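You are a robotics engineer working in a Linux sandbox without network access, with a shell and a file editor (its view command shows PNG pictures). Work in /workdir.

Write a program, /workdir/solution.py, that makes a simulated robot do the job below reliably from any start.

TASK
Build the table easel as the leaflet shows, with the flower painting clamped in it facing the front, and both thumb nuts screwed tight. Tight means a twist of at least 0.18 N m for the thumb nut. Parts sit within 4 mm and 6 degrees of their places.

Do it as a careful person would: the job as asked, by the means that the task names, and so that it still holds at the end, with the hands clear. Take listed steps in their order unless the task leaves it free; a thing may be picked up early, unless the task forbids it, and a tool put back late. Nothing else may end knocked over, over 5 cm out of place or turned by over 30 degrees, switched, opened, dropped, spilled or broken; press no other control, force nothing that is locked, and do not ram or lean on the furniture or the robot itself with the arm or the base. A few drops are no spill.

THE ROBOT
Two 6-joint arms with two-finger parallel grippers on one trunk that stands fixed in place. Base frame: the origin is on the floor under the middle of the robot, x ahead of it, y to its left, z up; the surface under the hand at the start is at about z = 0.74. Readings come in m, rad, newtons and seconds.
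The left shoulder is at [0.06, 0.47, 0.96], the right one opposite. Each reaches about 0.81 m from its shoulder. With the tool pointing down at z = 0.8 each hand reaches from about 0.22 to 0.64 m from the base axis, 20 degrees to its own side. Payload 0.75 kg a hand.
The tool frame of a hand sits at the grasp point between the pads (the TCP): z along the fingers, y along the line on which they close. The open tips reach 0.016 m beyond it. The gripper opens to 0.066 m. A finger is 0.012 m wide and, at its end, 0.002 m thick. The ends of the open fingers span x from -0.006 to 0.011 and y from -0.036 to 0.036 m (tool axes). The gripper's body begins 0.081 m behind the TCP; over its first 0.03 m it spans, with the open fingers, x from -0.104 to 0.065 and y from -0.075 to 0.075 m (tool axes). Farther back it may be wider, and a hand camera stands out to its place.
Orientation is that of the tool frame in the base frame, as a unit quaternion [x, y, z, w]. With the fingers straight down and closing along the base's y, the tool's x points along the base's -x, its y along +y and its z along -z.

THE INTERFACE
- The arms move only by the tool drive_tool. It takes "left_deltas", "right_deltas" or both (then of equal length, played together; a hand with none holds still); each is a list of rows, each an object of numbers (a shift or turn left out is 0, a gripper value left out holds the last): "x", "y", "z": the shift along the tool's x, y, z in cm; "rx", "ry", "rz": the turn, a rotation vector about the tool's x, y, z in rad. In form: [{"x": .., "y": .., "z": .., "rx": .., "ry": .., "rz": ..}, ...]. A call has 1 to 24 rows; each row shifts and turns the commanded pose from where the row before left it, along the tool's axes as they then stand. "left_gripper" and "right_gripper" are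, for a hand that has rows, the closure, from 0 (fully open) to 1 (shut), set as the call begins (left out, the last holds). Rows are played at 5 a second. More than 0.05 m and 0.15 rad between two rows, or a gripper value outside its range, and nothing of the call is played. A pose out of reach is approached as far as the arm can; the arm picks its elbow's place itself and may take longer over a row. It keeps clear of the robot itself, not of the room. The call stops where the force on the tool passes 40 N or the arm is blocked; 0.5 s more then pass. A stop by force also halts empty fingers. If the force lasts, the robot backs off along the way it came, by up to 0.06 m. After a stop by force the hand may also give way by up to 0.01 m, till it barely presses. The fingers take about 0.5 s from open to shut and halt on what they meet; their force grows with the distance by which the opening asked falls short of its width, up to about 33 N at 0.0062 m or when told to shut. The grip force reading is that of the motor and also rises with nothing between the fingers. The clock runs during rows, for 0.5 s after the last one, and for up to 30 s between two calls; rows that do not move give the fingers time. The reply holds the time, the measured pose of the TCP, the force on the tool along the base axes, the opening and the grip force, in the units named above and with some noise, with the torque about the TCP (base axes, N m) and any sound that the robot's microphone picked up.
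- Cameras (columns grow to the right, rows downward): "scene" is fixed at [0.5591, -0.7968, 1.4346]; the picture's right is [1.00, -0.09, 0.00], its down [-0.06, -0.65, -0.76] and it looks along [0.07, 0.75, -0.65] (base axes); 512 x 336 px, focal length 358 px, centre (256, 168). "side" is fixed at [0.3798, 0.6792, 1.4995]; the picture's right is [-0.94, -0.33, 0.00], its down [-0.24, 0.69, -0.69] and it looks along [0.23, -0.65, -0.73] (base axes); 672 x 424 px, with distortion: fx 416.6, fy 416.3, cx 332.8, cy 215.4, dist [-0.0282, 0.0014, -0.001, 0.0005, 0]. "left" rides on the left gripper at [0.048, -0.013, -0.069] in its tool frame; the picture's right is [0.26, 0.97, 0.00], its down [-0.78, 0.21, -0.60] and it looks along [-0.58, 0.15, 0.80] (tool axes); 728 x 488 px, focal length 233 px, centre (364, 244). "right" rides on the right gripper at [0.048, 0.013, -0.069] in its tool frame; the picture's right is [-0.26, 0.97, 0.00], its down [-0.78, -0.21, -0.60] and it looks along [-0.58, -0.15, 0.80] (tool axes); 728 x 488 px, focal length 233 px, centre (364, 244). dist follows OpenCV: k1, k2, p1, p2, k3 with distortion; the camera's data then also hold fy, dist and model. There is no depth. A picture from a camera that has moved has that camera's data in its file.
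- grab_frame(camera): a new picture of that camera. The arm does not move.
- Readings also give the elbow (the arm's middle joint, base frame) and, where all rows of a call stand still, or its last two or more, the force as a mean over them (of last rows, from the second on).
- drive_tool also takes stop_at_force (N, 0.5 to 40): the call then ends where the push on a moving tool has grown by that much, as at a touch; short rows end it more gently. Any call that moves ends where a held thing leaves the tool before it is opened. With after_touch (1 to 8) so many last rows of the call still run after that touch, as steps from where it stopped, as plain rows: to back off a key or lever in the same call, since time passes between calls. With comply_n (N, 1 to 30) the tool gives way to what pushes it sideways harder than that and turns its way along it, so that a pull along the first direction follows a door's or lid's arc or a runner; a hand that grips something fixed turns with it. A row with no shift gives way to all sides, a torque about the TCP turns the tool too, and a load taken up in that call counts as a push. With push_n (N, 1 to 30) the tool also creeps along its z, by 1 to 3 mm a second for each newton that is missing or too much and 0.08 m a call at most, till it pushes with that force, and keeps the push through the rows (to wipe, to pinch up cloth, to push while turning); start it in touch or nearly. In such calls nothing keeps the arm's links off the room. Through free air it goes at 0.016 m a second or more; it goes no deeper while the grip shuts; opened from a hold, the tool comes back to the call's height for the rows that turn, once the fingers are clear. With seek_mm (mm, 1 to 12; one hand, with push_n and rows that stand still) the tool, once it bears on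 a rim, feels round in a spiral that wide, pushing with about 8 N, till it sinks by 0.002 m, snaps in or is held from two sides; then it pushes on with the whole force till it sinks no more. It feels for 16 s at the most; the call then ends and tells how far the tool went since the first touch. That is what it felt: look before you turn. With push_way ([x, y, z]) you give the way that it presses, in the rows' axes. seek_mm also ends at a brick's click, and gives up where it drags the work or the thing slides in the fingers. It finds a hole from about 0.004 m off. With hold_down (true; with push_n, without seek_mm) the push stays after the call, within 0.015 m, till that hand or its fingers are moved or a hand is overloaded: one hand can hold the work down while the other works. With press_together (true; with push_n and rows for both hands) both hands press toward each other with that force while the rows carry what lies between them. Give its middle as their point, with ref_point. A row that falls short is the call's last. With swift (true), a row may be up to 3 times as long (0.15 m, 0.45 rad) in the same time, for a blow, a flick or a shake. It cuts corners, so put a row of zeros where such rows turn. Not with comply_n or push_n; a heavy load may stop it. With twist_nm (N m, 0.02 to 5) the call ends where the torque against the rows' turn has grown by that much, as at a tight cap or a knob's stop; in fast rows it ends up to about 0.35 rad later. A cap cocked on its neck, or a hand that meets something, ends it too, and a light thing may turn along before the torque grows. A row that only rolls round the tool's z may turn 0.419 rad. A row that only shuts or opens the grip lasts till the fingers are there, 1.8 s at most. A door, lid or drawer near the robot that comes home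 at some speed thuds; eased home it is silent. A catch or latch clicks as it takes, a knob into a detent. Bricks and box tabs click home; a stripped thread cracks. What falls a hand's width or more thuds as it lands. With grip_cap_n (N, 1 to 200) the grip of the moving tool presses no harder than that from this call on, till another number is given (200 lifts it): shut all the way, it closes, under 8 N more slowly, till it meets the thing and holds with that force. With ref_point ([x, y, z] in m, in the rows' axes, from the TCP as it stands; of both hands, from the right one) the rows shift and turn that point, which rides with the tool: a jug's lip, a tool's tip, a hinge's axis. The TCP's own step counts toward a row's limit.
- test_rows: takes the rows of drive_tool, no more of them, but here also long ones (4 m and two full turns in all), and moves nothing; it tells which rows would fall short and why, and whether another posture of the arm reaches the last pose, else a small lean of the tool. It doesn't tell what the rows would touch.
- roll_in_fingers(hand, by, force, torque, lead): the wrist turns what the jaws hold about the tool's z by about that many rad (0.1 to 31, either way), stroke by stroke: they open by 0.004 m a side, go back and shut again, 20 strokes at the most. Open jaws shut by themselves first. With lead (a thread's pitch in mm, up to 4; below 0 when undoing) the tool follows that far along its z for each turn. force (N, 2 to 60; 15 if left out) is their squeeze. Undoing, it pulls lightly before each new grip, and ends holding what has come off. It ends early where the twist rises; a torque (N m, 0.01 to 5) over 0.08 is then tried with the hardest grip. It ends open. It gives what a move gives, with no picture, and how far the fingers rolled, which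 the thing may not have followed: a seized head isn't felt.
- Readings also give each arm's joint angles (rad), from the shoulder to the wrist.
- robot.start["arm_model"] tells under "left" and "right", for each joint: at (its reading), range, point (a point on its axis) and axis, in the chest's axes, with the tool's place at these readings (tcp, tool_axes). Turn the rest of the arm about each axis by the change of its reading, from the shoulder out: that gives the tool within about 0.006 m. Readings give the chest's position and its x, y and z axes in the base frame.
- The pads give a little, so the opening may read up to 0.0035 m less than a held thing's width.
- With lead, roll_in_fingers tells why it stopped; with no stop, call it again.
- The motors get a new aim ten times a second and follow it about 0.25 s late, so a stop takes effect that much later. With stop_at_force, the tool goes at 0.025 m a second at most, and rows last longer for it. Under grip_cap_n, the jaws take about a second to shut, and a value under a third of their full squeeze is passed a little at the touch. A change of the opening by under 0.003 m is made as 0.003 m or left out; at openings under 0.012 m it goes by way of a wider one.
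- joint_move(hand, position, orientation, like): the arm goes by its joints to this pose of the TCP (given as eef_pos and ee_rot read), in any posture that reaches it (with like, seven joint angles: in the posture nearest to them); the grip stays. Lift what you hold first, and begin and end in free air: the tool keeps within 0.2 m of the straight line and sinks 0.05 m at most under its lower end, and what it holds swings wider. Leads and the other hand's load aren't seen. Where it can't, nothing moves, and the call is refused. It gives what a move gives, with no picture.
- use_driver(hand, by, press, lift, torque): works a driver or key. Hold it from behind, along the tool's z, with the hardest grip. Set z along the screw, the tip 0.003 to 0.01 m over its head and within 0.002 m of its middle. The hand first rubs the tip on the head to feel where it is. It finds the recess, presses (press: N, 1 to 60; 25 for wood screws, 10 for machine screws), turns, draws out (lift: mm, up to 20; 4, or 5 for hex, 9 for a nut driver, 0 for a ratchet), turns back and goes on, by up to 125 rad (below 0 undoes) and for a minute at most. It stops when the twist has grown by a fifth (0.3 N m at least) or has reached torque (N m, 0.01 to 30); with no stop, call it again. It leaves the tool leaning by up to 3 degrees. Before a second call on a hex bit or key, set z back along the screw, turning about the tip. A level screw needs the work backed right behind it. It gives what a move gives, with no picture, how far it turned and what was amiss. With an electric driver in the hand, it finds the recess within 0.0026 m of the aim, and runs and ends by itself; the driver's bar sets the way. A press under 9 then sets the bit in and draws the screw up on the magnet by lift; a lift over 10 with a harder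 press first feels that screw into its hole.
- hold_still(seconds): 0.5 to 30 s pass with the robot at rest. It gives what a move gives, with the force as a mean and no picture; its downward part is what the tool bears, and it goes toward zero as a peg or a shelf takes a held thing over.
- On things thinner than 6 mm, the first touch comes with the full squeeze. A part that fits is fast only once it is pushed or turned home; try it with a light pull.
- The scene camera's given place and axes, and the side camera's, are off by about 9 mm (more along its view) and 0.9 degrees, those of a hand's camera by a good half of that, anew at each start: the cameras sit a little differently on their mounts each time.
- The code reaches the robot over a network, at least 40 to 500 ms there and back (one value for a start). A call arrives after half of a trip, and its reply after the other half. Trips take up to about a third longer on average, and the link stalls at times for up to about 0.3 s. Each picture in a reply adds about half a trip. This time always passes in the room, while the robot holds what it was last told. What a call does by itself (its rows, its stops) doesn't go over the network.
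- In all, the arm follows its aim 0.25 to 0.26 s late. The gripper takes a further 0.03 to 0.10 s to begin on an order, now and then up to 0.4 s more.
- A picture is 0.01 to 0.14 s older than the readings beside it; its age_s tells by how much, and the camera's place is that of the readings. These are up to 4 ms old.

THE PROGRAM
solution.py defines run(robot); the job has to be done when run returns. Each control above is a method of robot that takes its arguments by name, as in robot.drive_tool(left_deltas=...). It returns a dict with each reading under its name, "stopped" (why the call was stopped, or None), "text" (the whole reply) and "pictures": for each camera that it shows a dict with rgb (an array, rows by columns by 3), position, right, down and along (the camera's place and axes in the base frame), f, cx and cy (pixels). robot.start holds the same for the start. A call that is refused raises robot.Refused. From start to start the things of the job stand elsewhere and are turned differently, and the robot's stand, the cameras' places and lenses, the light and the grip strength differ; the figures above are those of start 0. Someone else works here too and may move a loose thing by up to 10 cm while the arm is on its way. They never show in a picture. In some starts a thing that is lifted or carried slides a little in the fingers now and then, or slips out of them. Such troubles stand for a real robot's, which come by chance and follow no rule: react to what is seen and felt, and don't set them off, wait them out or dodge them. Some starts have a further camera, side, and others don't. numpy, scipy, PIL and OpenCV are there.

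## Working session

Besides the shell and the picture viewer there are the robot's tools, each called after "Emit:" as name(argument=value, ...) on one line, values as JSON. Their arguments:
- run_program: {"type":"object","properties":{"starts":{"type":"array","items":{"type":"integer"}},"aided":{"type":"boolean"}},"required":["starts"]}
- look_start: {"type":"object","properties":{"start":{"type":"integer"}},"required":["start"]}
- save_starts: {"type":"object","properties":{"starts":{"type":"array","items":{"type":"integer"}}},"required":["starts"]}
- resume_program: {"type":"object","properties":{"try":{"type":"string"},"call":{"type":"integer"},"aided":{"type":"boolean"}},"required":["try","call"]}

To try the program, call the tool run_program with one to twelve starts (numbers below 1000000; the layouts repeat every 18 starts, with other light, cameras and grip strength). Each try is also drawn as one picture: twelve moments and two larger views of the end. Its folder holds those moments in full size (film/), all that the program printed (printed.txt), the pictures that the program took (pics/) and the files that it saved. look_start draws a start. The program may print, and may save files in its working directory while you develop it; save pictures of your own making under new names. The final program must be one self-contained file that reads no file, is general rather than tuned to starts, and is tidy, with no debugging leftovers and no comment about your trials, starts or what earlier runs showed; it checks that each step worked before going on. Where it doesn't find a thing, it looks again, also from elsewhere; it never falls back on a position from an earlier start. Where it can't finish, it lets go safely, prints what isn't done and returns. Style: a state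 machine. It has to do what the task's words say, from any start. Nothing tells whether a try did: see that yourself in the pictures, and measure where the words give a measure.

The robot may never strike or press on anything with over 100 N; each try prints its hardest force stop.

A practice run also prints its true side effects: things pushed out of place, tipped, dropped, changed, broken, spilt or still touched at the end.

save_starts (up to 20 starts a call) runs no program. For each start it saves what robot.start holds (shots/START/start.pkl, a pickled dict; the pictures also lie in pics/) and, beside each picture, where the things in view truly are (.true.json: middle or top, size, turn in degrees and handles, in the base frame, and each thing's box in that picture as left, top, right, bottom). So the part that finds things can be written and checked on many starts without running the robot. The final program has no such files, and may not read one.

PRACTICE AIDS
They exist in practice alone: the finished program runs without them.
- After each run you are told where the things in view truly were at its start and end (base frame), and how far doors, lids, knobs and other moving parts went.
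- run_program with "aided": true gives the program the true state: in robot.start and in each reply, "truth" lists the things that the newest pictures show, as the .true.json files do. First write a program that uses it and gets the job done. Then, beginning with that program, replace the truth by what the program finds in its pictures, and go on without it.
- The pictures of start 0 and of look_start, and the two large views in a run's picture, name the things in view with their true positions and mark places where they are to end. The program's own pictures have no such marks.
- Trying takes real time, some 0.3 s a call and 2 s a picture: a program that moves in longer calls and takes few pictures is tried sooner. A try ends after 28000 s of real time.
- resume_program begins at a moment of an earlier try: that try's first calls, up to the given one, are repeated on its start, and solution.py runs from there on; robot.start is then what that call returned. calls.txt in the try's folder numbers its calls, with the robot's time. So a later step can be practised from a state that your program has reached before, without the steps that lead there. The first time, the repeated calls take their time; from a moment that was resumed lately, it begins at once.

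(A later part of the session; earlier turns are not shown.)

```bash
cd /workdir && cat src/k_place.py
```

```text
# ---------------------------------------------------------------- states: from the table to the easel

SEARCH = (0, 0, 1.2, -1.2, 1.2j, -1.2j, 1.2 + 1.2j, -1.2 - 1.2j, 1.2 - 1.2j, -1.2 + 1.2j, 2.4, -2.4)  # in gates


class Placing(Hands):
    """States that work on self.part with self.arm; each names the state that follows."""

    def way_in(self, part, side):
        """The part's poses from home to where it hovers, clear of everything."""
        length = part.out if part.lodged else part.fit.way + HOVER + 10 * MM
        return [self.world.place(part, side, out) for out in np.linspace(part.fit.seat, length, int(length / 0.02) + 2)]

    def mouths(self, part):
        """Where the part first meets the easel."""
        points = [(0, 0, 0)] if self.side else [(0, y * MM, 0) for y in (-SPAN, SPAN)]
        return apply(self.world.place(part, self.side, part.fit.mouth), points)

    def blindness(self, part):
        """A cost for ways on which the hand's own camera misses the mouths, or sees only the head of a pin.

        After trouble, chance varies the choice.
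        """
        hover = self.way_in(part, self.side)[-1]

        def cost(arm, tools):
            cameras = tools[:, :, -1] @ arm.mount
            end_on = ramp(unit(cameras[..., :3, 3] - hover[:3, 3]) @ hover[:3, 2], np.cos(23 * DEG), np.cos(12 * DEG))
            local = (self.mouths(part) - cameras[..., None, :3, 3]) @ cameras[..., :3, :3]
            pixels, depth = arm.lens.project(local)
            unseen = 1 - np.mean(arm.lens.inside(pixels, 20) & (depth > 0), axis=-1)
            chance = 0.7 * self.troubles * self.dice.random((len(tools), 1))
            return 1.5 * unseen + 2 * end_on * (part in self.world.pins) + chance
        return cost

    def direct_plan(self, part):
        for leans in ((0,), part.leans):
            cost, best = plan(self.arms, part, self.way_in(part, self.side), leans, self.blindness(part))
            if cost < 5 or len(part.leans) == 1:
                break
        return cost, best

    def stopovers(self, part):
        """Places to put the part down, and about what it costs to bring it home from each."""
        places = resting_places(self.world, part, np.random.default_rng(self.troubles))
        places = np.vstack([places, [part.origin]]) if part is self.arm.held else places
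        return places, linking_costs(places, self.arms, part, self.way_in(part, self.side), False)

    def stopover_plan(self, part):
        """A plan to move the part to a place from which one grasp brings it home."""
        places, onward = self.stopovers(part)
        hither = linking_costs(places, self.arms, part, line(part.T, Z * LIFT, LIFT), True, part.leans)
        best = np.inf, None
        for k in np.argsort(onward + hither)[:6]:
            if onward[k] + hither[k] < best[0] - 1:
                cost, option = plan(self.arms, part, line(places[k], Z * LIFT, LIFT), part.leans)
                best = min(best, (cost + onward[k], option), key=lambda b: b[0])
        return best

    def spot(self):
        """Look at the part from nearby before going for it."""
        part, radius = self.part, self.part.radius()
        self.park(self.arm.other)
        views = self.look_down(self.arm, part.middle(), 0.5 * radius, 0.12 + radius, 2, but=[part])
        part.last, before = part.middle(), part.T
        part.sure = search(part, views, self.world, around(part.last, 0.03), part.T, 0.5)
        log('spot', part.name, part.worth, part.sure and (part.middle() - part.last) / MM, part.sure and np.arccos(np.clip(part.T[:3, 2] @ before[:3, 2], -1, 1)) / DEG)  # dev
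        snap('spot', views, self.world, 2, at=part.last, half=100 if radius < 0.05 else 200)  # dev
        self.views = views
        return 'choose'

    def take(self):
        arm, part = self.arm, self.part
        part.sure = False
        self.park(arm.other)
        self.reach(arm, part, self.grasp, 2)
        self.shut(arm, part, self.grasp, grip_cap_n=10 if self.grasp.lean else NO_CAP)
        if part.lodged:
            home = self.world.place(part, self.side, part.out)
            self.twist = max(part.alike, key=lambda twist: np.trace(inv(home @ twist) @ part.T))
            part.lodged, self.engaged, self.second, self.aside = False, True, False, np.eye(4)
            return 'insert'
        part.origin = part.T
        arm.slide(shifted(arm.T, Z * LIFT), 4 * MM)
        if self.grasp.lean:
            arm.set_jaws(0, grip_cap_n=NO_CAP)
            part.T = part.T @ self.grasp.T @ inv(self.grasp.seated)
            arm.hold(None)
            arm.hold(part)
        if len(part.alike) <= 2:
            self.find_in_fingers(arm, [arm.view()])
        return 'set_down' if self.stopover else 'carry'

    def set_down(self):
        """Put the held part where a new grasp can bring it home."""
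        arm, part = self.arm, self.part
        held = Grasp(inv(arm.grip), arm.opening)
        places, onward = self.stopovers(part)
        for k in np.argsort(costs_at(places, arm, part, held) + np.minimum(onward, 20))[:40]:
            tools, costs = ways_to(arm, part, line(places[k], Z * LIFT, 10 * MM), [held.T])
            twist = roomiest(arm, part, held, tools[0], costs[0], False)[1]
            if twist is not None:
                break
        else:
            raise Trouble(f'there is no place to put the {part.name} down')
        log('set down', part.name, mm(places[k]), onward[k])  # dev
        self.park(arm.other)
        arm.travel(arm.chain.solve(tools[0, twist, -1])[0])
        goal = tools[0, twist, 0]
        arm.slide(shifted(goal, Z * 4 * MM), 5 * MM)
        arm.settle(shifted(goal, Z * 4 * MM), (2, 1.5))
        arm.slide(shifted(goal, -Z * 1.5 * MM), 2 * MM, False)
        self.let_go(arm, part)
        return 'choose'

    def carry(self):
        arm, part, world = self.arm, self.part, self.world
        self.park(arm.other)
        view, before = arm.other.view(), world.base.T
        match = refit(world.base, [view], world, (4, 4, 2, 0.5, 0.5, 2), True) if shown(view, world.base, world) > 0.5 else 1
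        log('glance', match, (world.base.T - before)[:3, 3] / MM)  # dev
        moved, world.base.T = norm((world.base.T - before)[:2, 3]) > 10 * MM, before
        if match < 0.4 or moved:
            self.note_easel(arm.other)
            self.park(arm.other)
        held = Grasp(inv(arm.grip), arm.opening)
        tools, costs = ways_to(arm, part, self.way_in(part, self.side), [held.T])
        cost, k = roomiest(arm, part, held, tools[0], (costs + self.blindness(part)(arm, tools))[0], False)
        if k is None:
            raise Trouble(f'the {part.name} cannot be brought home as it lies in the fingers')
        self.twist, self.aside = part.alike[k], np.eye(4)
        log('carry', cost, k, arm.chain.solve(tools[0, k, -1])[0] / DEG)  # dev
        arm.travel(arm.chain.solve(tools[0, k, -1])[0])
        arm.claim = list(arm.chain.solve(tools[0, k])[0])
        mouth = min(self.mouths(part), key=lambda p: norm(p - arm.other.chain.shoulder))
        self.second = self.second_eye(arm, mouth, world.place(part, self.side)[:3, 2])
        arm.claim = []
        return 'align'

    def note_easel(self, arm):
        """Find the easel anew. If it has jumped, someone else has moved it, and its home has gone along."""
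        step = self.find_easel(arm)
        if norm(self.world.base.T[:3, 3] - apply(inv(step), self.world.base.T[:3, 3])) > 20 * MM:
            self.world.home = step @ self.world.home

    def tool_for(self, out):
        return self.world.place(self.part, self.side, out) @ self.aside @ self.twist @ inv(self.arm.grip)

    def offset(self):
        """How far the held part is from its line, and how far out along it, in the axes of its place."""
        home = self.world.place(self.part, self.side) @ self.twist
        out = (self.part.T[:3, 3] - home[:3, 3]) @ home[:3, 2]
        there = self.world.place(self.part, self.side, out) @ self.aside
        d = gap(inv(there) @ self.part.T @ inv(self.twist), np.eye(4))
        d[2] = out
        return d

    def both_views(self):
        return [self.arm.view()] + ([self.arm.other.view()] if self.second else [])

    def see(self, doubt=1.0):
        views = self.both_views()
        shares = self.watch(self.arm, views, doubt)
        log('see', self.offset() / UNITS, ' '.join('%s%d/%d' % (b.name[:2], 100 * s, n) for b, (s, n) in shares.items() if n), round(self.arm.opening / MM, 1))  # dev
        snap('see', views, self.world, 3, at=self.part.T[:3, 3] if self.side else self.mouths(self.part).mean(0), half=110 if self.side else 240)  # dev
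        return self.offset()

    def advance(self, step, free=False):
        """One short step along the way in. The joints stay loaded, which keeps the next step true.

        A soft arm that meets resistance veers off its line, so the step after such a one is aimed against that.
        """
        arm, before = self.arm, self.offset()[2]
        self.counter = capped(self.counter, 0 if free else abs(step) / 2)
        arm.follow([arm.chain.solve(shifted(self.tool_for(before - step), self.counter))[0]], False, ease=False)
        d = self.offset()
        if not arm.halt and (free or (before - d[2]) / step > 0.7):
            arm.lead.learn(*arm.lesson)
            self.counter = self.counter / 2
        else:
            veer = self.world.place(self.part, self.side)[:3, :2] @ d[:2]
            self.counter = self.counter - (veer - capped(veer, 0.6 * MM))
        log('  in', round((before - step) / MM, 1), d / UNITS, self.arm.force, self.counter / MM)  # dev
        return d

    def align(self):
        hover = self.part.fit.way + HOVER
        self.see(2.0)
        for _ in range(3):
            self.arm.settle(self.tool_for(hover), (1.5, 1.5, 2, 1, 1, 1.5), self.world.place(self.part, self.side, hover))
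            if norm((self.offset() - self.see(1.5))[:3]) < 0.7 * MM:
                break
        return 'enter'

    def run_up(self):
        """Come up to the mouth in short steps. Says whether the run ends on the line."""
        fit, d = self.part.fit, self.offset()
        for _ in range(30):
            if d[2] > fit.mouth + 1.7 * MM:
                d = self.advance(np.clip((d[2] - fit.mouth) / 3, 2 * MM, 6 * MM), True)
        return norm(d[:2]) < fit.gate

    def push_in(self):
        """Push on from the mouth. Says whether the part is seen to be in, and square."""
        fit, push, stalls, out = self.part.fit, 2 * MM, 0, self.offset()[2]
        for _ in range(12):
            before, out = out, self.advance(push)[2]
            stalls = stalls + 1 if before - out < 0.4 * MM and push >= min(fit.push, 6 * MM) else 0
            push = min(push + 2 * MM * (before - out < push / 2), fit.push)
            if out < fit.mouth - fit.depth - 0.5 * MM or stalls > 1:
                break
        d = self.see()
        return d[2] < fit.mouth - fit.depth + 0.5 * MM and (self.side or abs(d[3]) < 2.5 * DEG)

    def enter(self):
        """Bring the part into the mouth. After a miss aim beside it, first along the second eye's line of sight."""
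        part, eye, misses = self.part, self.arm.other.T @ self.arm.other.mount, 0
        sight = complex(*unit(apply(inv(self.world.place(part, self.side, part.fit.mouth)), eye[:3, 3])[:2]))
        self.engaged = True
        for run in range(30):
            if self.run_up():
                if self.push_in():
                    return 'insert'
                misses += 1
                if misses == len(SEARCH):
                    break
                aside = SEARCH[misses] * sight * part.fit.gate
                self.aside = pose([aside.real, aside.imag, 0])
            self.arm.slide(self.tool_for(part.fit.mouth + HOVER + 2 * MM), free=False)
            if run % 3 == 2:
                self.see()
        raise Trouble(f'the {part.name} does not enter')

    def insert(self):
        """Push the guided part home. Where it binds, ease it back and rock it a little."""
        fit, left = self.part.fit, self.offset()[2] - self.part.fit.seat
        push, stalls, seen, binds = 3 * MM, 0, left, 0
        if self.part in self.world.pins:
            self.arm.set_jaws(0, grip_cap_n=6)  # a pin that is held hard binds in its hole
        for _ in range(150):
            before, left = left, self.advance(min(push, left + 3 * MM))[2] - fit.seat
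            stalls = stalls + 1 if before - left < 0.4 * MM and (push >= fit.push or left < 2 * MM) else 0
            push = min(push + 2 * MM, fit.push if before - left < push / 2 else min(fit.push, 6 * MM))
            if seen - left > 13 * fit.depth or seen > 6 * MM > left or stalls == 2 and left > 2 * MM:
                seen = left = self.see()[2] - fit.seat
            if stalls > 2 and left > fit.near and binds < 4:
                self.advance(-3 * MM)
                rock = 1j ** binds * np.array([0.7 * MM, 1j * DEG])
                self.aside = pose([rock[0].real, rock[0].imag, 0], rot([rock[1].real, rock[1].imag, 0]))
                push, stalls, binds, left = 3 * MM, 0, binds + 1, self.offset()[2] - fit.seat
            elif left < -1 * MM or stalls > 2:
                break
        self.arm.follow([self.arm.q], False)
        self.counter = np.zeros(3)
        if left > fit.near + 0.5 * MM:
            raise Trouble(f'the {self.part.name} sticks {left / MM:.0f} mm short of its place')
        return 'release'

    def withdraw(self):
        """Draw the held part back out along its way in."""
        fit, pull, self.aside = self.part.fit, 6 * MM, np.eye(4)
        out = self.see(2.0)[2]
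        for _ in range(60):
            if out > fit.way + HOVER:
                self.engaged = False
                return
            before, out = out, self.advance(-pull)[2]
            pull = 6 * MM if out - before > 2 * MM else min(pull + 2 * MM, fit.push + 4 * MM)
        raise Trouble(f'the {self.part.name} does not come back out')

    def release(self):
        self.let_go(self.arm, self.part)
        return 'check'

    def check(self):
        """See whether the part has come home, has lodged on its way, or is gone."""
        part, world, self.engaged = self.part, self.world, False
        part.built, part.side, part.twist, part.out = True, self.side, self.twist, part.fit.seat
        world.rebuild()

        def home():
            limits = [3, 3, part.fit.near / MM, 4, 4, 4]
            return match > 0.45 and np.all(np.abs(error - [0, 0, part.fit.seat / MM, 0, 0, 0]) < limits)

        views = self.both_views()
        match, error = self.locate(part, views)
        snap('check', views, world, 3, at=part.middle(), half=110 if self.side else 240)  # dev
        if not home() or part is world.painting:  # nothing guides the painting sideways, so it gets the better look
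            world.rebuild()
            views, results = self.face(part), []
            for part.out in np.arange(part.fit.seat, part.fit.mouth + 1 * MM, 5 * MM):
                world.rebuild()
                results.append((*self.locate(part, views), part.T))
                if results[-1][0] > 0.7:
                    break
            match, error, part.T = max(results, key=lambda r: r[0])
            part.out = part.fit.seat
            snap('recheck', views, world, 2)  # dev
        if home():
            self.steps.pop(0)
            self.troubles, self.lost = 0, 0
        elif match > 0.45:
            part.built, part.lodged, part.sure, part.out = False, True, True, max(error[2] * MM, part.fit.seat + 1 * MM)
        else:
            part.lose()
        self.park(self.arm.other)
        self.park(self.arm)
        if not home():
            raise Trouble(f'the {part.name} is not in its place')
        return 'choose'

    def face(self, part):
        """Views of a built part from the front left and the front right."""
        views, front = [], -self.world.base.T[:3, 0]
        for arm in sorted(self.arms, key=lambda arm: arm is not self.arm):
            self.park(arm.other)
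            aside = self.world.base.T[:3, 1] * np.sign(arm.chain.shoulder[1])
            toward = front + 0.6 * aside + Z * (0.1 if part in self.world.pins else 0.6)
            spot = part.middle() + 0.008 * front
            views.append(self.look(arm, spot, 0.14 + part.radius(), toward, 0.4, but=[part], floor=TABLE_Z + 0.06))
        if not any(views):
            raise Trouble(f'no camera gets a view of the {part.name}')
        return [view for view in views if view]
```

```bash
cd /workdir && cat src/l_fasten.py src/m_job.py
```

```text
# ---------------------------------------------------------------- states: nuts and pins

TWIST = 0.3  # N m at which a stroke stops; a nut is tight from 0.18 on
PITCH = 1 * MM
PIN_REST = 300  # seconds after which the pins, which creep out under the ledge, are looked at again


class Fastening(Placing):
    def best_stroke(self, nut):
        holds = [g.T for g in grasps(nut) if g.T[1, 1] > 0 and -0.8 < g.T[2, 2] < -0.3]
        strokes = [(sweep(arm, nut, hold), arm) for arm in self.arms for hold in holds]
        stroke, arm = max(strokes, key=lambda s: min(len(s[0]), 19) - 4 * abs(s[0][0][2, 2] + 0.65)
                          + 2 * self.troubles * self.dice.random())
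        spare = max(len(stroke) - 17, 0) // 2
        return stroke[spare:len(stroke) - spare], arm

    def grip_nut(self):
        """Bring an open hand round the nut, at the start of its longest stroke."""
        nut = self.part
        nut.twist = np.eye(4)
        self.world.rebuild()
        self.stroke, self.arm = self.best_stroke(nut)
        arm, tools = self.arm, nut.T @ self.stroke
        log('stroke', arm.side, len(tools), np.arccos(-tools[0, 2, 2]) / DEG)  # dev
        out = way_out(arm, tools[0], 42 * MM, [nut])[0]
        if len(tools) < 3 or out is None:
            raise Trouble('no hand can turn the thumb nut')
        self.park(arm.other)
        arm.set_jaws(42 * MM)
        arm.travel(arm.chain.solve(shifted(tools[0], out))[0])
        arm.claim = list(arm.chain.solve(tools[::2])[0])
        self.second = self.second_eye(arm, nut.T[:3, 3] - 2 * MM * Z, 0.3 * Z)
        arm.claim = []
        for share in (0.4, 0.0):
            self.see_nut()
            arm.slide(shifted(nut.T @ self.stroke[0], out * share), 6 * MM)
        self.strokes = self.stops = 0
        return 'turn_nut'

    def see_nut(self):
        nut, views = self.part, self.both_views()
        match, error = self.locate(nut, views)
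        snap('nut', views, self.world, 3, at=nut.middle(), half=110)  # dev
        if match < 0.25:
            raise Trouble('the thumb nut does not show on its stud')
        nut.out = float(np.clip(error[2] * MM, 0, nut.fit.mouth))

    def turn_nut(self):
        """One stroke: shut, turn clockwise, open and go back. The nut is tight when it is down and stops two strokes."""
        arm, nut = self.arm, self.part
        frame = pose(nut.T[:3, 3], self.world.place(nut, nut.side)[:3, :3])
        arm.settle(frame @ self.stroke[0], (1.0, 2), frame, 3)
        before, fine = arm.T, nut.out < 1.5 * MM
        angles = np.arange(1, (len(self.stroke) - 1) * (1 + fine) + 1) * NOTCH / (1 + fine)
        tools = np.array([frame @ pose(-Z * MM) @ turn(Z, -angle) @ self.stroke[0] for angle in angles])
        arm.asked = 0
        stopped = not arm.follow(arm.chain.solve(tools)[0], False, ease=False, wait=3, twist_nm=TWIST)
        turned, span, torque = -gap(arm.T, before)[3:] @ frame[:3, 2], arm.opening, arm.torque[2]
        twisted = stopped and 'torque' in arm.halt
        arm.asked = 42 * MM
        back = [frame @ turn(Z, -angle) @ self.stroke[0] for angle in np.linspace(turned, 0, int(turned / NOTCH) + 2)]
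        arm.follow(arm.chain.solve(np.array(back[1:]))[0], wait=3)
        nut.out = max(nut.out - PITCH * turned / (2 * np.pi), 0)
        self.strokes, self.stops = self.strokes + 1, (self.stops + 1) * twisted
        log('turn', self.strokes, turned / DEG, span / MM, torque, nut.out / MM, twisted, round(arm.time))  # dev
        if abs(span - 27 * MM) > 4 * MM or stopped and not twisted:
            raise Trouble(f'a stroke on the thumb nut failed: {arm.halt or "the fingers missed it"}')
        if twisted or self.strokes % 3 == 1:
            self.see_nut()
        if self.stops > 1 and nut.out < 2 * MM:
            self.tight.append(nut)
            self.troubles, nut.out = 0, 0.0
        elif self.stops > 3 or self.strokes * angles[-1] > 20 * np.pi:
            raise Trouble(f'the thumb nut does not come down; it is {nut.out / MM:.1f} mm high')
        elif not self.pins_due(1.3):
            return 'turn_nut'
        self.let_go(arm, nut)
        self.park(arm.other)
        self.park(arm)
        return 'choose'

    def pins_due(self, patience=1.0):
        return [pin for pin in self.world.pins if pin.built and self.left.time - pin.seen > PIN_REST * patience]

    def side_view(self, pin):
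        """A view of a pin from the front and one side, under the ledge."""
        frame = self.world.upright_at(pin.side)
        points = apply(frame, np.array([(-x, 0, 64) for x in (9, 15, 21, 27)]) * MM)
        own, other = self.arms[::pin.side * (-1) ** self.troubles]
        for self.arm, distance in ((own, 0.13), (own, 0.17), (other, 0.15), (own, 0.23), (other, 0.23)):
            toward = frame[:3, :3] @ [-0.8, 1 if self.arm is self.left else -1, 0.1]
            self.park(self.arm.other)
            view = self.look(self.arm, points, distance, toward, 2 * distance + 0.05 * self.troubles, but=[pin],
                             floor=TABLE_Z + 0.05)
            if view:
                return view
        raise Trouble('no camera gets a view of the stop pin')

    def see_pin(self):
        """See how far a pin stands out."""
        pin, world, view = self.part, self.world, self.side_view(self.part)
        arm = self.arm
        if self.sight_easel(view) < 0.35:  # much of it lies in the ledge's shadow
            raise Trouble('the easel is not where it was')
        match, pin.out = standing_out(pin, view, world)
        log('pin', pin.side, arm.side, match, pin.out / MM, (apply(inv(world.upright_at(pin.side)), view.T[:3, 3]) - [0, 0, 0.067]) * 100, self.true_out(pin))  # dev
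        snap('pin', [view], world, 4, at=pin.middle(), half=70)  # dev
        if match < 0.6:
            raise Trouble('the stop pin does not show in its hole')
        if pin.out > ((0.6 if self.inspected else 1.2) + 0.5 * self.pokes) * MM:
            if self.pokes < 5 and self.all_pokes < 24:
                return 'press_pin'
            print(f'A stop pin still stands {pin.out / MM:.0f} mm out.')
        pin.seen, self.pokes, self.troubles = arm.time, 0, 0
        self.park(arm)
        return 'choose'

    def best_poke(self, pin):
        frame, (poses, faults), best = self.world.upright_at(pin.side), pokes(), (np.inf, None, None)
        tools = np.stack([frame @ pose(-X * out * MM) @ poses for out in (0, 8, 16, 26)], axis=1)
        for arm in self.arms:
            askew = 1 - unit((frame[:3, 3] - arm.chain.shoulder) * [1, 1, 0]) @ frame[:3, 0]
            chance = 0.5 * (self.troubles + self.pokes) * (self.dice.random(len(poses)) + self.dice.random())
            costs = awkwardness(arm, tools) + faults + 3 * askew + chance
            for k in np.argsort(costs):
                if costs[k] < best[0]:
                    room = arm.clearance(arm.chain.solve(tools[k])[0], 0, [pin], False, False, 9 * MM).min()
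                    best = min(best, (costs[k] + cramp(room + 1 * MM), arm, poses[k]), key=lambda b: b[0])
        return best

    def press_pin(self):
        """Press a pin home with the tips of the shut fingers, stirring a little so that it does not jam."""
        pin, world = self.part, self.world
        cost, arm, poke = self.best_poke(pin)
        log('poke', pin.side, arm and arm.side, cost, poke is not None and poke[:3, :3].T.ravel())  # dev
        if cost == np.inf:
            raise Trouble('no finger can reach the stop pin')
        self.pokes, self.all_pokes = self.pokes + 1, self.all_pokes + 1
        self.arm, clear = arm, max(pin.out / MM + 6, 12)

        def tool(out, y=0.0, z=0.0):
            return world.upright_at(pin.side) @ pose(np.array([-out, y, z]) * MM) @ poke

        def tip():
            return (apply(inv(world.upright_at(pin.side)) @ arm.T @ inv(poke), HEAD) - HEAD) / MM

        self.park(arm.other)
        self.park(arm)
        arm.set_jaws(0)
        arm.travel(arm.chain.solve(tool(26))[0])
        for out in (26, clear + 2):
            arm.settle(tool(out), (2, 2))
            self.watch(arm, [arm.view()])
        for out in np.linspace(clear - 2, pin.out / MM - 1.5, 5):
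            arm.follow([arm.chain.solve(tool(out))[0]], out > pin.out / MM + 2, ease=False)
            log('  poke', out, tip())  # dev
        push = 0.0
        for k in range(10):
            before = tip()
            if before[0] > 2 or abs(before[1]) > 5:
                break
            push = min(push + 1.5, 7)
            q = arm.chain.solve(tool(-before[0] - 1.5 - push / 3, 0, before[2] / 2 + 1 + (-1) ** k))[0]
            arm.follow([arm.bearing(q, push * world.upright_at(pin.side)[:3, 0])], False, ease=False)
            log('  stir', push, tip())  # dev
            push -= 1.5 * (tip()[0] - before[0] > 1) + 1.5 * (tip()[1] * np.sign(arm.chain.shoulder[1]) > 2)
        arm.slide(tool(26), 6 * MM)
        self.park(arm)
        return 'see_pin'

    def true_out(self, pin):  # dev
        T = self.robot.truth  # dev
        T = (T['things'] if isinstance(T, dict) else T) or []  # dev
        b = [x for x in T if x['name'] == 'easel base']  # dev
        D = [(np.array(x['centre']) - b[0]['centre']) @ about(2, (b[0]['yaw'] + 90) * DEG) / MM for x in T if b and x['name'] == 'stop pin']  # dev
        return [round(float(-d[0] - 1), 1) for d in D if d[1] * pin.side > 0], b and (b[0]['centre'][:2], b[0]['yaw'])  # dev


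# ---------------------------------------------------------------- states: the job as a whole

class Job(Fastening):
    """The state machine. A state that meets trouble is followed by recover, and too much of it by give_up."""

    def __init__(self, robot):
        super().__init__(robot)
        world = self.world
        self.steps = [(world.uprights, 1), (world.uprights, -1), (world.pins, 1), (world.pins, -1), ([world.ledge], 0),
                      ([world.painting], 0), ([world.clamp], 0), ([world.rail], 0), (world.nuts, 1), (world.nuts, -1)]
        self.state, self.failed, self.arm, self.part, self.side = 'survey', None, self.left, None, 0
        self.troubles = self.setbacks = self.lost = self.draws = self.pokes = self.all_pokes = 0
        self.views, self.sought, self.tight = [], [], []
        self.engaged = self.second = self.stopover = self.inspected = False
        self.twist, self.aside, self.counter = np.eye(4), np.eye(4), np.zeros(3)

    def step(self):
        try:
            self.state = getattr(self, self.state)()
        except Exception as trouble:
            print(f'{self.state}: {trouble}')
            log('TROUBLE', trouble if isinstance(trouble, Trouble) else traceback.format_exc())  # dev
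            self.failed, self.troubles, self.setbacks = self.state, self.troubles + 1, self.setbacks + 1
            self.state = 'recover' if self.troubles < 9 and self.setbacks < 30 else 'give_up'

    def survey(self):
        world, views = self.world, self.calibrate()
        for arm in self.arms:
            side = np.sign(arm.chain.shoulder[1])
            spot = square(world.base.T[:3, 3] + [-0.04, 0.28 * side, 0], 0.13)
            for toward in ([-0.35, 0.45 * side, 1], [-0.35, -0.35 * side, 1], [-0.7, 0, 1]):
                views.append(self.look(arm, spot, 0.3, toward, 0.2, floor=TABLE_Z + 0.17))
            self.park(arm)
        world.home, self.views = world.base.T, [view for view in views if view]
        self.account(self.views, 0.04)
        log('found', ' '.join('%s%d' % (p.name[:2], 100 * p.worth if p.T is not None else 0) for p in world.parts))  # dev
        return 'choose'

    def seek(self):
        """Look for what is missing where the cameras have looked least, farther and farther off."""
        world, self.lost = self.world, self.lost + 1
        part = next(p for p in world.parts if p.T is None)
        if self.lost > 20:
            print(f'The {part.name} is nowhere to be found.')
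            return 'give_up'
        margin = 0.04 if self.lost < 4 and part.last is None else 0.14
        if part.last is not None and self.lost < 5:
            area = around(part.last, 0.02 + 0.03 * self.lost)
        else:
            area = around(world.worktop(), margin if world.boards[0].T is not None else 0.3)
        twins = [p.middle() for p in world.known() if p.name == part.name and not p.built]
        likely = [part.last] * (part.last is not None) + twins + [world.home[:3, 3]]
        spots = [p for p in part.hunches if all(norm((p - done)[:2]) > 0.04 for done in self.sought)]
        table = (AREA[..., 0] > world.home[0, 3] - 0.18) & (AREA[..., 0] < 0.7)
        spot = spots[0] if spots and self.lost % 3 else blind_spot(self.views, area & table, likely[0])
        self.sought.append(spot)
        arm, tall = self.nearest(spot), world.painting.T is None
        self.park(arm.other)
        views = self.look_down(arm, spot, 0.07, 0.27 if tall else 0.2, 2, 0.16 if tall else 0.1)
        for other in world.known():
            loose = other not in world.easel() + world.boards and not other.lodged
            if loose and self.failed and sum(shown(view, other, world) > 0.8 for view in views) > 1:
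                if judge(other, views, world, (3, 3, 2, 2, 2, 2)) < 0.35:
                    other.lose()
        self.views = views + self.views[:24]
        self.account(self.views, margin)
        log('seek', part.name, spot / MM, ' '.join('%s%d' % (p.name[:2], 100 * p.worth if p.T is not None else 0) for p in world.parts if not p.built))  # dev
        snap('seek', views, world)  # dev
        return 'choose'

    def stand(self):
        """Where the base is to stand: nearer and turned toward the right arm, as far as the other things allow."""
        world, centre = self.world, pose((BASE.low + BASE.high) / 2)
        home, options = world.home @ centre, []
        wanted = np.clip(([0.52, 0.02, 0] - home[:3, 3]) * [1, 0.4, 0], [-0.038, -0.022, 0], [0, 0.022, 0])
        for x, y, angle in np.mgrid[-40:1:5, -36:37:4, 22:-1:-2].reshape(3, -1).T:
            if np.hypot(x, y) <= 40:
                shift = np.array([x, y, 0]) * MM
                options.append((norm((shift - wanted) * [1, 0.5, 0]) / (8 * MM) + (22 - angle) / 4,
                                nudged(home, np.r_[shift, 0, 0, angle * DEG]) @ inv(centre)))
        room = min(6 * MM, world.room(world.base, world.base.T))
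        for _, goal in sorted(options, key=lambda o: o[0]):
            if all(world.room(world.base, nudged(world.base.T, gap(goal, world.base.T) * k)) >= room for k in (1, 0.6, 0.3)):
                return goal
        return world.home

    def base_astray(self, limits=(45 * MM, 27 * DEG)):
        centre = pose((BASE.low + BASE.high) / 2)
        d = gap(self.world.base.T @ centre, self.world.home @ centre)
        return norm(d[:2]) > limits[0] or abs(d[5]) > limits[1]

    def best_drag(self, goal):
        """The cost, arm and grasp with which the base is best slid to a goal."""
        base, options, best = self.world.base, [], (np.inf, None, None)
        path, holds = [nudged(base.T, gap(goal, base.T) * k) for k in np.linspace(0, 1, 5)], grasps(base, base.leans)
        for arm in self.arms:
            tools, costs = ways_to(arm, base, path, [g.T for g in holds], False)
            for k, grasp in enumerate(holds):
                fault = abs(grasp.T[2, 2] + 0.7) + abs(grasp.lean) / 6 + 0.3 * self.troubles * self.dice.random()
                options.append((fault + costs[k, 0], fault, arm, grasp, tools[k], costs[k]))
        for bound, fault, arm, grasp, tools, costs in sorted(options, key=lambda o: o[0]):
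            if bound < best[0]:
                best = min(best, (fault + roomiest(arm, base, grasp, tools, costs, True)[0], arm, grasp), key=lambda b: b[0])
        return best

    def draw_base(self):
        """Slide the base a little way over the table, so that both arms reach all of the easel."""
        world, base, stand, options = self.world, self.world.base, self.stand(), []
        for share in (1, 0.5, 0):
            goal = nudged(base.T, gap(stand, base.T) * [1, 1, 1, 1, 1, share])
            cost, arm, grasp = self.best_drag(goal)
            options.append((cost + 6 * (1 - share), goal, arm, grasp))
        cost, goal, arm, self.grasp = min(options, key=lambda o: o[0])
        if cost == np.inf:
            raise Trouble('no hand can take hold of the base')
        log('drag', arm.side, mm(self.grasp.T), mm(inv(world.home) @ goal))  # dev
        self.arm, self.part = arm, base
        self.park(arm.other)
        self.reach(arm, base, self.grasp, 1)
        self.shut(arm, base, self.grasp)
        lead = np.zeros(6)
        for stage in range(7):
            d = gap(goal, base.T) * [1, 1, 0, 0, 0, 1]
            if norm(d[:2]) < 3 * MM and abs(d[5]) < 1.5 * DEG:
                break
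            lead[:2] += 0.5 * d[:2] * (stage > 0) * min(1, 8 * MM / norm(d[:2]))
            arm.slide(nudged(base.T, np.repeat([0.8, 0.6], 3) * d + lead) @ inv(arm.grip), 4 * MM, False, base.T[:3, 3])
            log('dragged', mm(inv(world.home) @ base.T))  # dev
        arm.follow([arm.q], False)
        world.rebuild()
        self.let_go(arm, base, 20 * MM)
        self.find_easel(arm)
        d = gap(stand, base.T)
        self.draws += 1 if self.draws or norm(d[:2]) < 8 * MM and abs(d[5]) < 4 * DEG else 0.5
        self.park(arm)
        return 'choose'

    def choose(self):
        """Decide what comes next."""
        world = self.world
        if any(p.T is None for p in world.parts):
            return 'seek'
        if self.draws < 1 or self.draws < 5 and self.base_astray():
            return 'draw_base'
        loose = [nut for nut in world.nuts if nut.built and nut not in self.tight]
        due = self.pins_due(0.5) if self.part in world.pins or self.pins_due() else []
        due = self.pins_due(0.35) if self.inspected else due
        if due or loose:
            self.part = (due + loose)[0]
            return 'see_pin' if due else 'grip_nut'
        if not self.steps:
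            return 'finish' if self.inspected else 'inspect'
        parts, self.side = self.steps[0]
        parts = [p for p in parts if p.lodged] or [p for p in parts if not p.built]
        cost, best, self.part = min(((*self.direct_plan(p), p) for p in parts), key=lambda p: p[0])
        self.arm = best[0] if best else self.nearest(self.part.middle())
        if not self.part.sure:
            return 'spot'
        other = self.stopover_plan(self.part) if cost > 4.5 and not self.part.lodged else (np.inf, None)
        self.stopover = other[0] + 3 < cost
        if min(cost, other[0]) == np.inf:
            self.part.sure = False
            raise Trouble(f'no arm can bring the {self.part.name} to its place')
        self.arm, self.grasp, pick, _ = other[1] if self.stopover else best
        self.part.T = self.part.T @ self.part.alike[pick]
        log('plan', self.part.name, self.arm.side, cost, other[0], self.grasp.lean, apply(self.grasp.T, PADS) / MM, (self.part.T @ self.grasp.T)[:3, :3].T.ravel())  # dev
        return 'take'

    def inspect(self):
        """A last look at the whole easel. The pins are seen to after it."""
        views = self.face(self.world.painting)
        for part in [p for p in self.world.easel()[1:] if p not in self.world.pins]:
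            match, error = self.locate(part, views)
            if match > 0.45 and np.any(np.abs(error) > [4, 4, 4, 6, 6, 6]):
                print(f'The {part.name} is not quite in its place.')
        snap('inspect', views, self.world)  # dev
        for pin in self.world.pins:
            pin.seen = -np.inf
        self.inspected = True
        return 'choose'

    def finish(self):
        for arm in self.arms:
            self.park(arm)
        print('The easel is built and both thumb nuts are tight.')
        return None

    def recover(self):
        """Get the hand free, and learn what the trouble has changed."""
        world, arm, part, held = self.world, self.arm, self.part, self.arm.held
        for each in self.arms:
            each.claim = []
        if world.home is None:
            return 'survey'
        if held and held is not world.base and arm.opening >= 0.6 * arm.span:
            if self.engaged and self.failed == 'recover':
                return 'release'
            if self.engaged:
                self.withdraw()
            if self.failed in ('align', 'enter', 'insert') and self.troubles % 2:
                self.park(arm)
                self.note_easel(arm.other)
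                return 'carry'
            return 'set_down'
        self.views, self.sought, self.lost = [], [], 0
        if held or arm.clearance(arm.q, other=False)[0] < 15 * MM:
            self.let_go(arm, part, 12 * MM if held or arm.opening > 5 * MM or not part.built else 0)
        if self.engaged:
            return 'check'
        if held and held is not world.base:
            held.lose()
        if self.failed not in ('spot', 'take', 'seek', 'choose'):
            self.park(arm.other)
            self.note_easel(arm)
        return 'choose'

    def give_up(self):
        """Put down what is held, clear the hands and say what is left."""
        def unload():
            if self.arm.held and self.arm.held is not self.world.base and not self.engaged:
                self.set_down()

        for action in (unload, lambda: self.let_go(self.arm, self.part), lambda: self.park(self.arm),
                       lambda: self.park(self.arm.other)):
            try:
                action()
            except Exception as trouble:
                print(f'give_up: {trouble}')
        left = [f'place the {parts[0].name}' for parts, _ in self.steps] + ['tighten a thumb nut'] * (2 - len(self.tight))
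        print('Not done:', ', '.join(left or ['the last check']))
        return None


def run(robot):
    job = Job(robot)
    while job.state:
        job.step()
```

```bash
cd /workdir && cat src/g_search.py
```

```text
# ---------------------------------------------------------------- finding things

CELL = 2.5 * MM
AREA = np.stack(np.meshgrid(np.arange(0.25, 0.85, CELL), np.arange(-0.65, 0.65, CELL), indexing='ij'), axis=-1)


def likeness(colours, material):
    """From 0 to 1: how much each colour looks like a material."""
    r, g, b = np.moveaxis(colours + 1, -1, 0)
    light, warm, red = (r + g + b) / 3, (r - b) / (r + b), (r - g) / (r + g)
    grey = ramp(np.abs(warm), 0.15, 0.08) * ramp(np.abs(red), 0.12, 0.06)
    brown = ramp(warm, 0.08, 0.16) * ramp(red, 0.3, 0.24) * ramp(red, 0.0, 0.04)
    if material == WOOD:
        return brown * ramp(light, 62, 85)
    if material == BOARD:
        return brown * (0.6 + 0.4 * ramp(light, 110, 80))
    if material == RED:
        return ramp(red, 0.25, 0.38)
    if material == KNOB:
        return grey * ramp(light, 110, 78)
    return ramp(warm, 0.2, 0.13) * ramp(light, 125, 150)


def cover(view, solids, grow=3):
    """A mask of the pixels that (pose, solid) pairs take up."""
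    mask = np.zeros(view.rgb.shape[:2], np.uint8)
    for T, solid in solids:
        pixels, depth = view.project(apply(T, solid.corners))
        if depth.min() > 0:
            cv2.fillConvexPoly(mask, cv2.convexHull(np.clip(pixels, -2e4, 2e4).round().astype(np.int32)), 1)
    return cv2.dilate(mask, np.ones((grow, grow), np.uint8)) > 0


def visible(view, points, bodies, slack=1 * MM):
    """Which points are in a view with no body or gripper in front of them."""
    pixels, depth = view.project(points)
    sight = points - view.T[:3, 3]
    far = cast(bodies + view.grippers(), view.T[:3, 3], unit(sight))[0]
    return (depth > 0.03) & view.inside(pixels, 8) & (far > np.linalg.norm(sight, axis=1) - slack)


def plan_view(views, material, z, bodies):
    """Over the table at height z: above 0 where the views agree on a material, as far as no known body hides it."""
    total, count = np.zeros(AREA.shape[:2]), np.zeros(AREA.shape[:2])
    for view in views:
        free = ~cover(view, [(b.T, s) for b in bodies + view.grippers() for s in b.shape.solids
                             if material == BOARD or s.material != BOARD])
        vote = free * (2.3 * likeness(view.colours(), material) - 1.3)
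        pixels, depth = view.project(np.dstack([AREA, np.full(AREA.shape[:2], z)]))
        weight = view.inside(pixels) * (depth > 0.03) / (0.02 + depth ** 2)
        seen = sample(np.dstack([vote, 0.15 + 0.85 * free]).astype(np.float32), pixels)
        total, count = total + weight * seen[..., 0], count + weight * seen[..., 1]
    return np.clip(total / (count + 1), -1, 1).astype(np.float32)


def footprint(half, yaw, rim):
    """For the cells about a turned rectangle's middle, how far each lies beyond its sides."""
    steps = np.arange(-int(norm(half + rim) / CELL), int(norm(half + rim) / CELL) + 1) * CELL
    return np.abs(np.stack(np.meshgrid(steps, steps, indexing='ij'), axis=-1) @ about(2, yaw)[:2, :2]) - half


def around(points, margin):
    """A mask of the table's cells within a margin of some points' hull."""
    a = np.arange(12) * np.pi / 6
    walls = ConvexHull(np.vstack(np.atleast_2d(points)[:, None, :2] + margin * np.c_[np.cos(a), np.sin(a)])).equations
    return (AREA @ walls[:, :2].T + walls[:, 2]).max(-1) < 0


def guesses(part, rest, views, world, area):
    """Groups of poses (xy, turn) in which the part's footprint fills a patch of its colour, the likeliest first."""
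    own = np.vstack([apply(rest, s.corners) for s in part.shape.solids if s.material == part.material])
    lowest, half = apply(rest, part.shape.corners)[:, 2].min(), np.ptp(own, axis=0)[:2] / 2
    offset = (apply(rest, (part.shape.low + part.shape.high) / 2) - (own.min(0) + own.max(0)) / 2)[:2]
    height = 6 * MM + max((own[:, 2].min() + 2 * own[:, 2].max()) / 3, own[:, 2].max() - 10 * MM) - lowest
    heights = [8 * MM] if part.material == BOARD else [height, height / 2] if height > 60 * MM else [height]
    others = [p for p in world.known() if p is not part]
    plan = np.min([plan_view(views, part.material, TABLE_Z + h, others) for h in heights], axis=0)
    rim = np.clip(0.6 * half.min(), 5 * MM, 12 * MM)
    yaws = np.arange(0, np.pi, 4 * DEG) if half.max() > 20 * MM else [0]
    scores = []
    for yaw in yaws:
        out = footprint(half, yaw, rim)
        inside, ring = out.max(-1) <= 0, (out.max(-1) > CELL) & (out.max(-1) < rim + CELL)
        ends = ring & (out[..., half.argmax()] > CELL)
        full, beyond = (cv2.filter2D(plan, -1, kernel.astype(np.float32), borderType=cv2.BORDER_CONSTANT) for kernel in
                        (inside / inside.sum(), 0.5 * ring / ring.sum() + 0.15 * ends / max(ends.sum(), 1)))
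        scores.append(np.where(full > 0.05, full - beyond, -1))
    score, which = np.where(area, np.max(scores, axis=0), -1), np.argmax(scores, axis=0)
    upright_round = len(yaws) == 1 and abs(rest[2, 2]) > 0.9
    turns = [0] if upright_round else np.arange(8) * np.pi / 4 if len(yaws) == 1 else np.arange(part.halves) * np.pi
    places = []
    for _ in range(3 if len(turns) > 2 else 8):
        cell = np.unravel_index(score.argmax(), score.shape)
        if score[cell] < 0.25:
            break
        places.append([(AREA[cell] + about(2, yaw)[:2, :2] @ offset, about(2, yaw) @ rest[:3, :3])
                       for yaw in yaws[which[cell]] + np.array(turns)])
        score[np.linalg.norm(AREA - AREA[cell], axis=-1) < max(25 * MM, 0.3 * half.max())] = -1
    return places


def jitter(views, exact=0):
    """The slack that the arms' readings leave to the cameras; the first few views are taken as exact."""
    return [Slack([view], (0.6, 0.12)) for view in views[exact:]]


def refit(part, views, world, sigma, wide=False, exact=0):
    """Fit one part, within sigma along and about the room's axes. Gives the share of its edges that was found."""
    poses, bodies = [v.T for v in views], world.known()
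    if wide:
        hunt(views, Slack([part], sigma, pose(part.middle())), bodies)
    share, points = fit(views, [part], [Slack([part], sigma, pose(part.middle()))] + jitter(views, exact), bodies)[part]
    for view, T in zip(views, poses):
        view.T = T
    return share


def filled(part, views, world):
    """How much the part's faces, where they should show, have its colour."""
    values = []
    for view in views:
        own = np.vstack([s.corners for s in part.shape.solids if s.material == part.material])
        mix = np.random.default_rng(0).dirichlet(np.full(len(own), 1.5 / len(own)), 150)
        pixels, depth = view.project(apply(part.T, mix @ own * 0.85 + own.mean(0) * 0.15))
        pixels, bodies = pixels[view.inside(pixels) & (depth > 0.02)], world.known() + view.grippers()
        _, _, material, which = cast(bodies, view.T[:3, 3], view.rays(pixels))
        pixels = pixels[(which == bodies.index(part)) & (material == part.material)].round().astype(int)
        values.extend(likeness(view.rgb[pixels[:, 1], pixels[:, 0]] * view.gain, part.material))
    return np.sum(values) / (len(values) + 3)


def confirm(part, view, world, sigma):
    """Fit a part near where it is believed to be, and say from 0 to 1 how sure it is to be there.

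    Where its edges do not show but its colour does, it is left as it was.
    """
    before = part.T
    results = [(0.5 * ramp(filled(part, [view], world), 0.1, 0.35) * (part.material == KNOB), before)]
    for wide in (False, True):
        if max(r[0] for r in results) < 0.8:
            part.T = before
            share = refit(part, [view], world, sigma, wide, 1) * min(1, 0.6 + filled(part, [view], world))
            results.append(((share - 0.05 * wide) * (norm(gap(part.T, before)[:3]) < 12 * MM), part.T))
    log('  confirm', [round(float(r[0]), 2) for r in results])  # dev
    match, part.T = max(results, key=lambda r: r[0])
    return match


def spilt(part, views, world):
    """From 0 to 1: how far the patch of colour that the part lies in reaches beyond it and its like."""
    values = []
    for view in views:
        own = cover(view, [(part.T, s) for s in part.shape.solids], 1)
        known = cover(view, [(b.T, s) for b in world.known() for s in b.shape.solids if s.material == part.material], 7)
        patches = cv2.connectedComponents((likeness(view.colours(), part.material) > 0.5).astype(np.uint8))[1]
        beyond = np.isin(patches, patches[own & (patches > 0)]) & ~known
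        values.append(min(beyond.sum() / (own.sum() + 1), 1))
    return np.mean(values)


def bored(upright, height, views, world):
    """How much darker the upright's faces are so many mm above its foot than just beside that, from 0 to 1."""
    values = []
    for view in views:
        face = 7.1 * np.sign(apply(inv(upright.T), view.T[:3, 3])[0])
        points = apply(upright.T, np.array([(face, 0, height + z) for z in (-11, 11, *range(-4, 5))]) * MM)
        if visible(view, points, world.known()).all():
            light = sample(view.image, view.project(points)[0][None])[0, :, 0]
            values.append(1 - light[2:].min() / (light[:2].min() + 1))
    return max(values, default=0.0)


def judge(part, views, world, sigma=(5, 5, 3, 3, 3, 4)):
    """Fit a part that is about in place in the nearest views. Gives from 0 to 1 how well it then matches them."""
    close = list(islice((v for v in sorted(views, key=lambda v: norm(v.T[:3, 3] - part.middle()))
                         if shown(v, part, world) > 0.5), 3))
    if not close:
        return 0.0
    share = refit(part, close, world, sigma, wide=True) * min(1, 0.3 + filled(part, close, world))
    if part.material == RED and share > 0.3:
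        share *= 1 - 0.7 * spilt(part, close, world)
    if part in world.uprights:
        share *= 0.5 + 0.5 * ramp(bored(part, 67, close, world) - bored(part, 232 - 67, close, world), -0.3, 0.3)
    return 0.0 if part not in world.boards and world.overlaps(part) else share


def search(part, views, world, area, hint=None, least=0.45):
    """Look for a part in some views and set its pose, None if it is not there. Says whether it was found."""
    results = [(0.0, 0.0, None)]

    def weigh(odd, *sigma):
        results.append((judge(part, views, world, *sigma) - odd, odd, part.T))
        results.sort(key=lambda r: -r[0])

    if hint is not None:
        part.T = hint
        weigh(-0.35 if part in world.boards else -0.05, (3, 3, 2, 2, 2, 2))
    for rest in part.rests:
        part.T = None
        for group in guesses(part, rest, views, world, area) if results[0][0] < 0.8 else ():
            for xy, R in group if results[0][0] < 0.88 else ():
                world.lay(part, xy, R)
                weigh(0.15 * (part in world.nuts and rest is not part.rests[0]))
    for worth, odd, part.T in results[:2] if results[0][0] < 0.88 else ():
        if part.T is not None and part not in world.boards:
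            weigh(odd + 0.05, (4, 4, 3, 12, 12, 4))
    part.worth = results[0][0]  # dev
    part.hunches = [T[:3, 3] for worth, _, T in results if worth > 0.25]
    part.T = results[0][2] if results[0][0] > least else None
    return part.T is not None


def blind_spot(views, area, likely):
    """The place in an area of the table, near a likely point, that the views have shown least from nearby."""
    ground = np.dstack([AREA, np.full(area.shape, TABLE_Z + 0.02)])
    count = np.linalg.norm(AREA - likely[:2], axis=-1) / 0.15
    for view in views:
        free = ~cover(view, [(b.T, s) for b in view.grippers() for s in b.shape.solids], 15)
        pixels, depth = view.project(ground)
        good = ramp(depth, 0.35, 0.2) * ramp(unit(view.T[:3, 3] - ground)[..., 2], 0.5, 0.85) * (depth > 0.03)
        count += good * view.inside(pixels, 30) * sample(free.astype(np.uint8), pixels)
    gaps = cv2.GaussianBlur(area * np.exp(-count), (0, 0), 0.03 / CELL) * area
    return ground[np.unravel_index(gaps.argmax(), gaps.shape)]


def painted(painting, face, views, world):
    """Whether the painting's front (-1) or back (1) bears a picture; None if the views do not show that face."""
    grid, colours = np.mgrid[-60:61:6, 25:100:5].reshape(2, -1).T, np.zeros((0, 3))
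    points = apply(painting.T, np.c_[np.full(len(grid), 7.5 * face), grid] * MM)
    for view in views:
        facing = unit(points - view.T[:3, 3]) @ painting.T[:3, 0] * face < -0.25
        pixels = view.project(points[facing & visible(view, points, world.known())])[0].round().astype(int)
        colours = np.vstack([colours, view.rgb[pixels[:, 1], pixels[:, 0]] * view.gain])
    if len(colours) < 100:
        return None
    hues = colours / (colours.mean(1, keepdims=True) + 1)
    log('painted', np.mean(np.linalg.norm(hues - np.median(hues, axis=0), axis=1) > 0.15))  # dev
    return bool(np.mean(np.linalg.norm(hues - np.median(hues, axis=0), axis=1) > 0.15) > 0.04)


def standing_out(pin, view, world):
    """Slide a built pin along its hole to where its head covers most red. Gives how red that is, and how far out."""
    outs, eye = np.arange(-1, 16.1, 0.25) * MM, view.T[:3, 3]
    poses = [world.place(pin, pin.side, out) for out in outs]
    rows, columns = np.nonzero(cover(view, [(T, PIN.solids[1]) for T in poses[::8]], 5))
    rays = view.rays(np.c_[columns, rows])
    r, g, _ = view.colours()[rows, columns].T + 1
    red = ramp((r - g) / (r + g), 0.3, 0.45)
    behind = cast([b for b in world.known() if b is not pin] + view.grippers(), eye, rays)[0]
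    heads = []
    for T in poses:
        far, _, material = PIN.cast(apply(inv(T), eye), rays @ T[:3, :3])
        heads.append((far < behind) & (material == RED))
    best = np.argmax(heads @ (2 * red - 1))
    pin.T = poses[best]
    return heads[best] @ red / (heads[best].sum() + 10), max(outs[best], 0.0)


def shown(view, part, world):
    """The share of a part that is in a view and not hidden by other things."""
    points = apply(part.T, part.shape.hull[::len(part.shape.hull) // 40 + 1])
    return np.mean(visible(view, points, [b for b in world.known() if b is not part], 8 * MM))


# ---------------------------------------------------------------- calibration

def white_balance(views):
    """Gains that turn the table, the commonest dull colour on it, into a middle grey."""
    points = np.c_[AREA[60:200:3, 60:-60:3].reshape(-1, 2)]
    points, colours = np.c_[points, np.full(len(points), TABLE_Z)], []
    for view in views:
        pixels, depth = view.project(points)
        pixels = pixels[view.inside(pixels) & (depth > 0.05)].round().astype(int)
        colours.extend(view.rgb[pixels[:, 1], pixels[:, 0]].astype(float) + 1)
    colours = np.array(colours)
    colours = colours[colours.mean(1) > 0.55 * np.percentile(colours.mean(1), 75)]
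    warm = colours[:, 0] / colours[:, 2]
    return 120 / np.median(colours[warm <= np.percentile(warm, 50)], axis=0)


def fit_mount(arm, views):
    """The camera's pose on the hand and its spread, from the fingers, which stay dark in every picture."""
    view, aloft = copy(views[0]), pose(3 * Z)
    view.__dict__.pop('image', None)
    grey = np.max([v.colours().mean(2) for v in views], axis=0)
    view.rgb, view.gain = np.dstack([np.minimum(grey, 135)] * 3), np.ones(3)
    view.T, view.riders, view.others = aloft @ arm.given_mount, [], []
    fingers = arm.gripper(aloft)[:2]
    slack = Slack(fingers, (6, 0.7), view.T)
    hunt([view], slack, fingers, blurs=(14, 8, 4, 2))
    shares = fit([view], fingers, [slack], fingers, (12, 8, 5, 3, 2))
    if min(share for share, _ in shares.values()) < 0.6:
        raise Trouble(f'the {arm.side} camera does not show its fingers clearly')
    return inv(fingers[0].T @ pose(Y * arm.opening / 2)) @ view.T, slack.spread


def calibrate(arms, mounts, sightings, base):
    """Joint offsets, camera mounts and the base's pose from sightings (view, camera in the base's frame, spread)."""
    rest = base.T

    def unpack(x):
        for k, arm in enumerate(arms):
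            own = x[3 + 12 * k:15 + 12 * k]
            arm.offset, arm.mount = own[:6], mounts[arm][0] @ pose(own[6:9], rot(own[9:]))
        base.T = nudged(rest, np.array([x[0], x[1], 0, 0, 0, x[2]]))

    def weights(spread, floor):
        return np.linalg.inv(np.linalg.cholesky(spread + np.diag(np.repeat(floor, 3) * UNITS) ** 2))

    def errors(x):
        unpack(x)
        out = []
        for k, arm in enumerate(arms):
            out += [arm.offset / (np.array([1.5, 0.5, 0.5, 2.5, 1.5, 1.5]) * DEG),
                    weights(mounts[arm][1], (0.1, 0.02)) @ x[9 + 12 * k:15 + 12 * k]]
        for view, seen, spread in sightings:
            T = view.arm.chain.tool(view.reading + view.arm.offset) @ view.arm.mount
            out.append(weights(spread, (0.5, 0.1)) @ gap(inv(base.T @ seen) @ T, np.eye(4)))
        return np.concatenate(out)

    start = np.r_[np.zeros(3), np.concatenate([np.r_[arm.offset, np.zeros(6)] for arm in arms])]
    result = least_squares(errors, start, loss='soft_l1', f_scale=2, x_scale=0.01)
    return np.linalg.norm(errors(result.x)[24:].reshape(-1, 6), axis=1)
```

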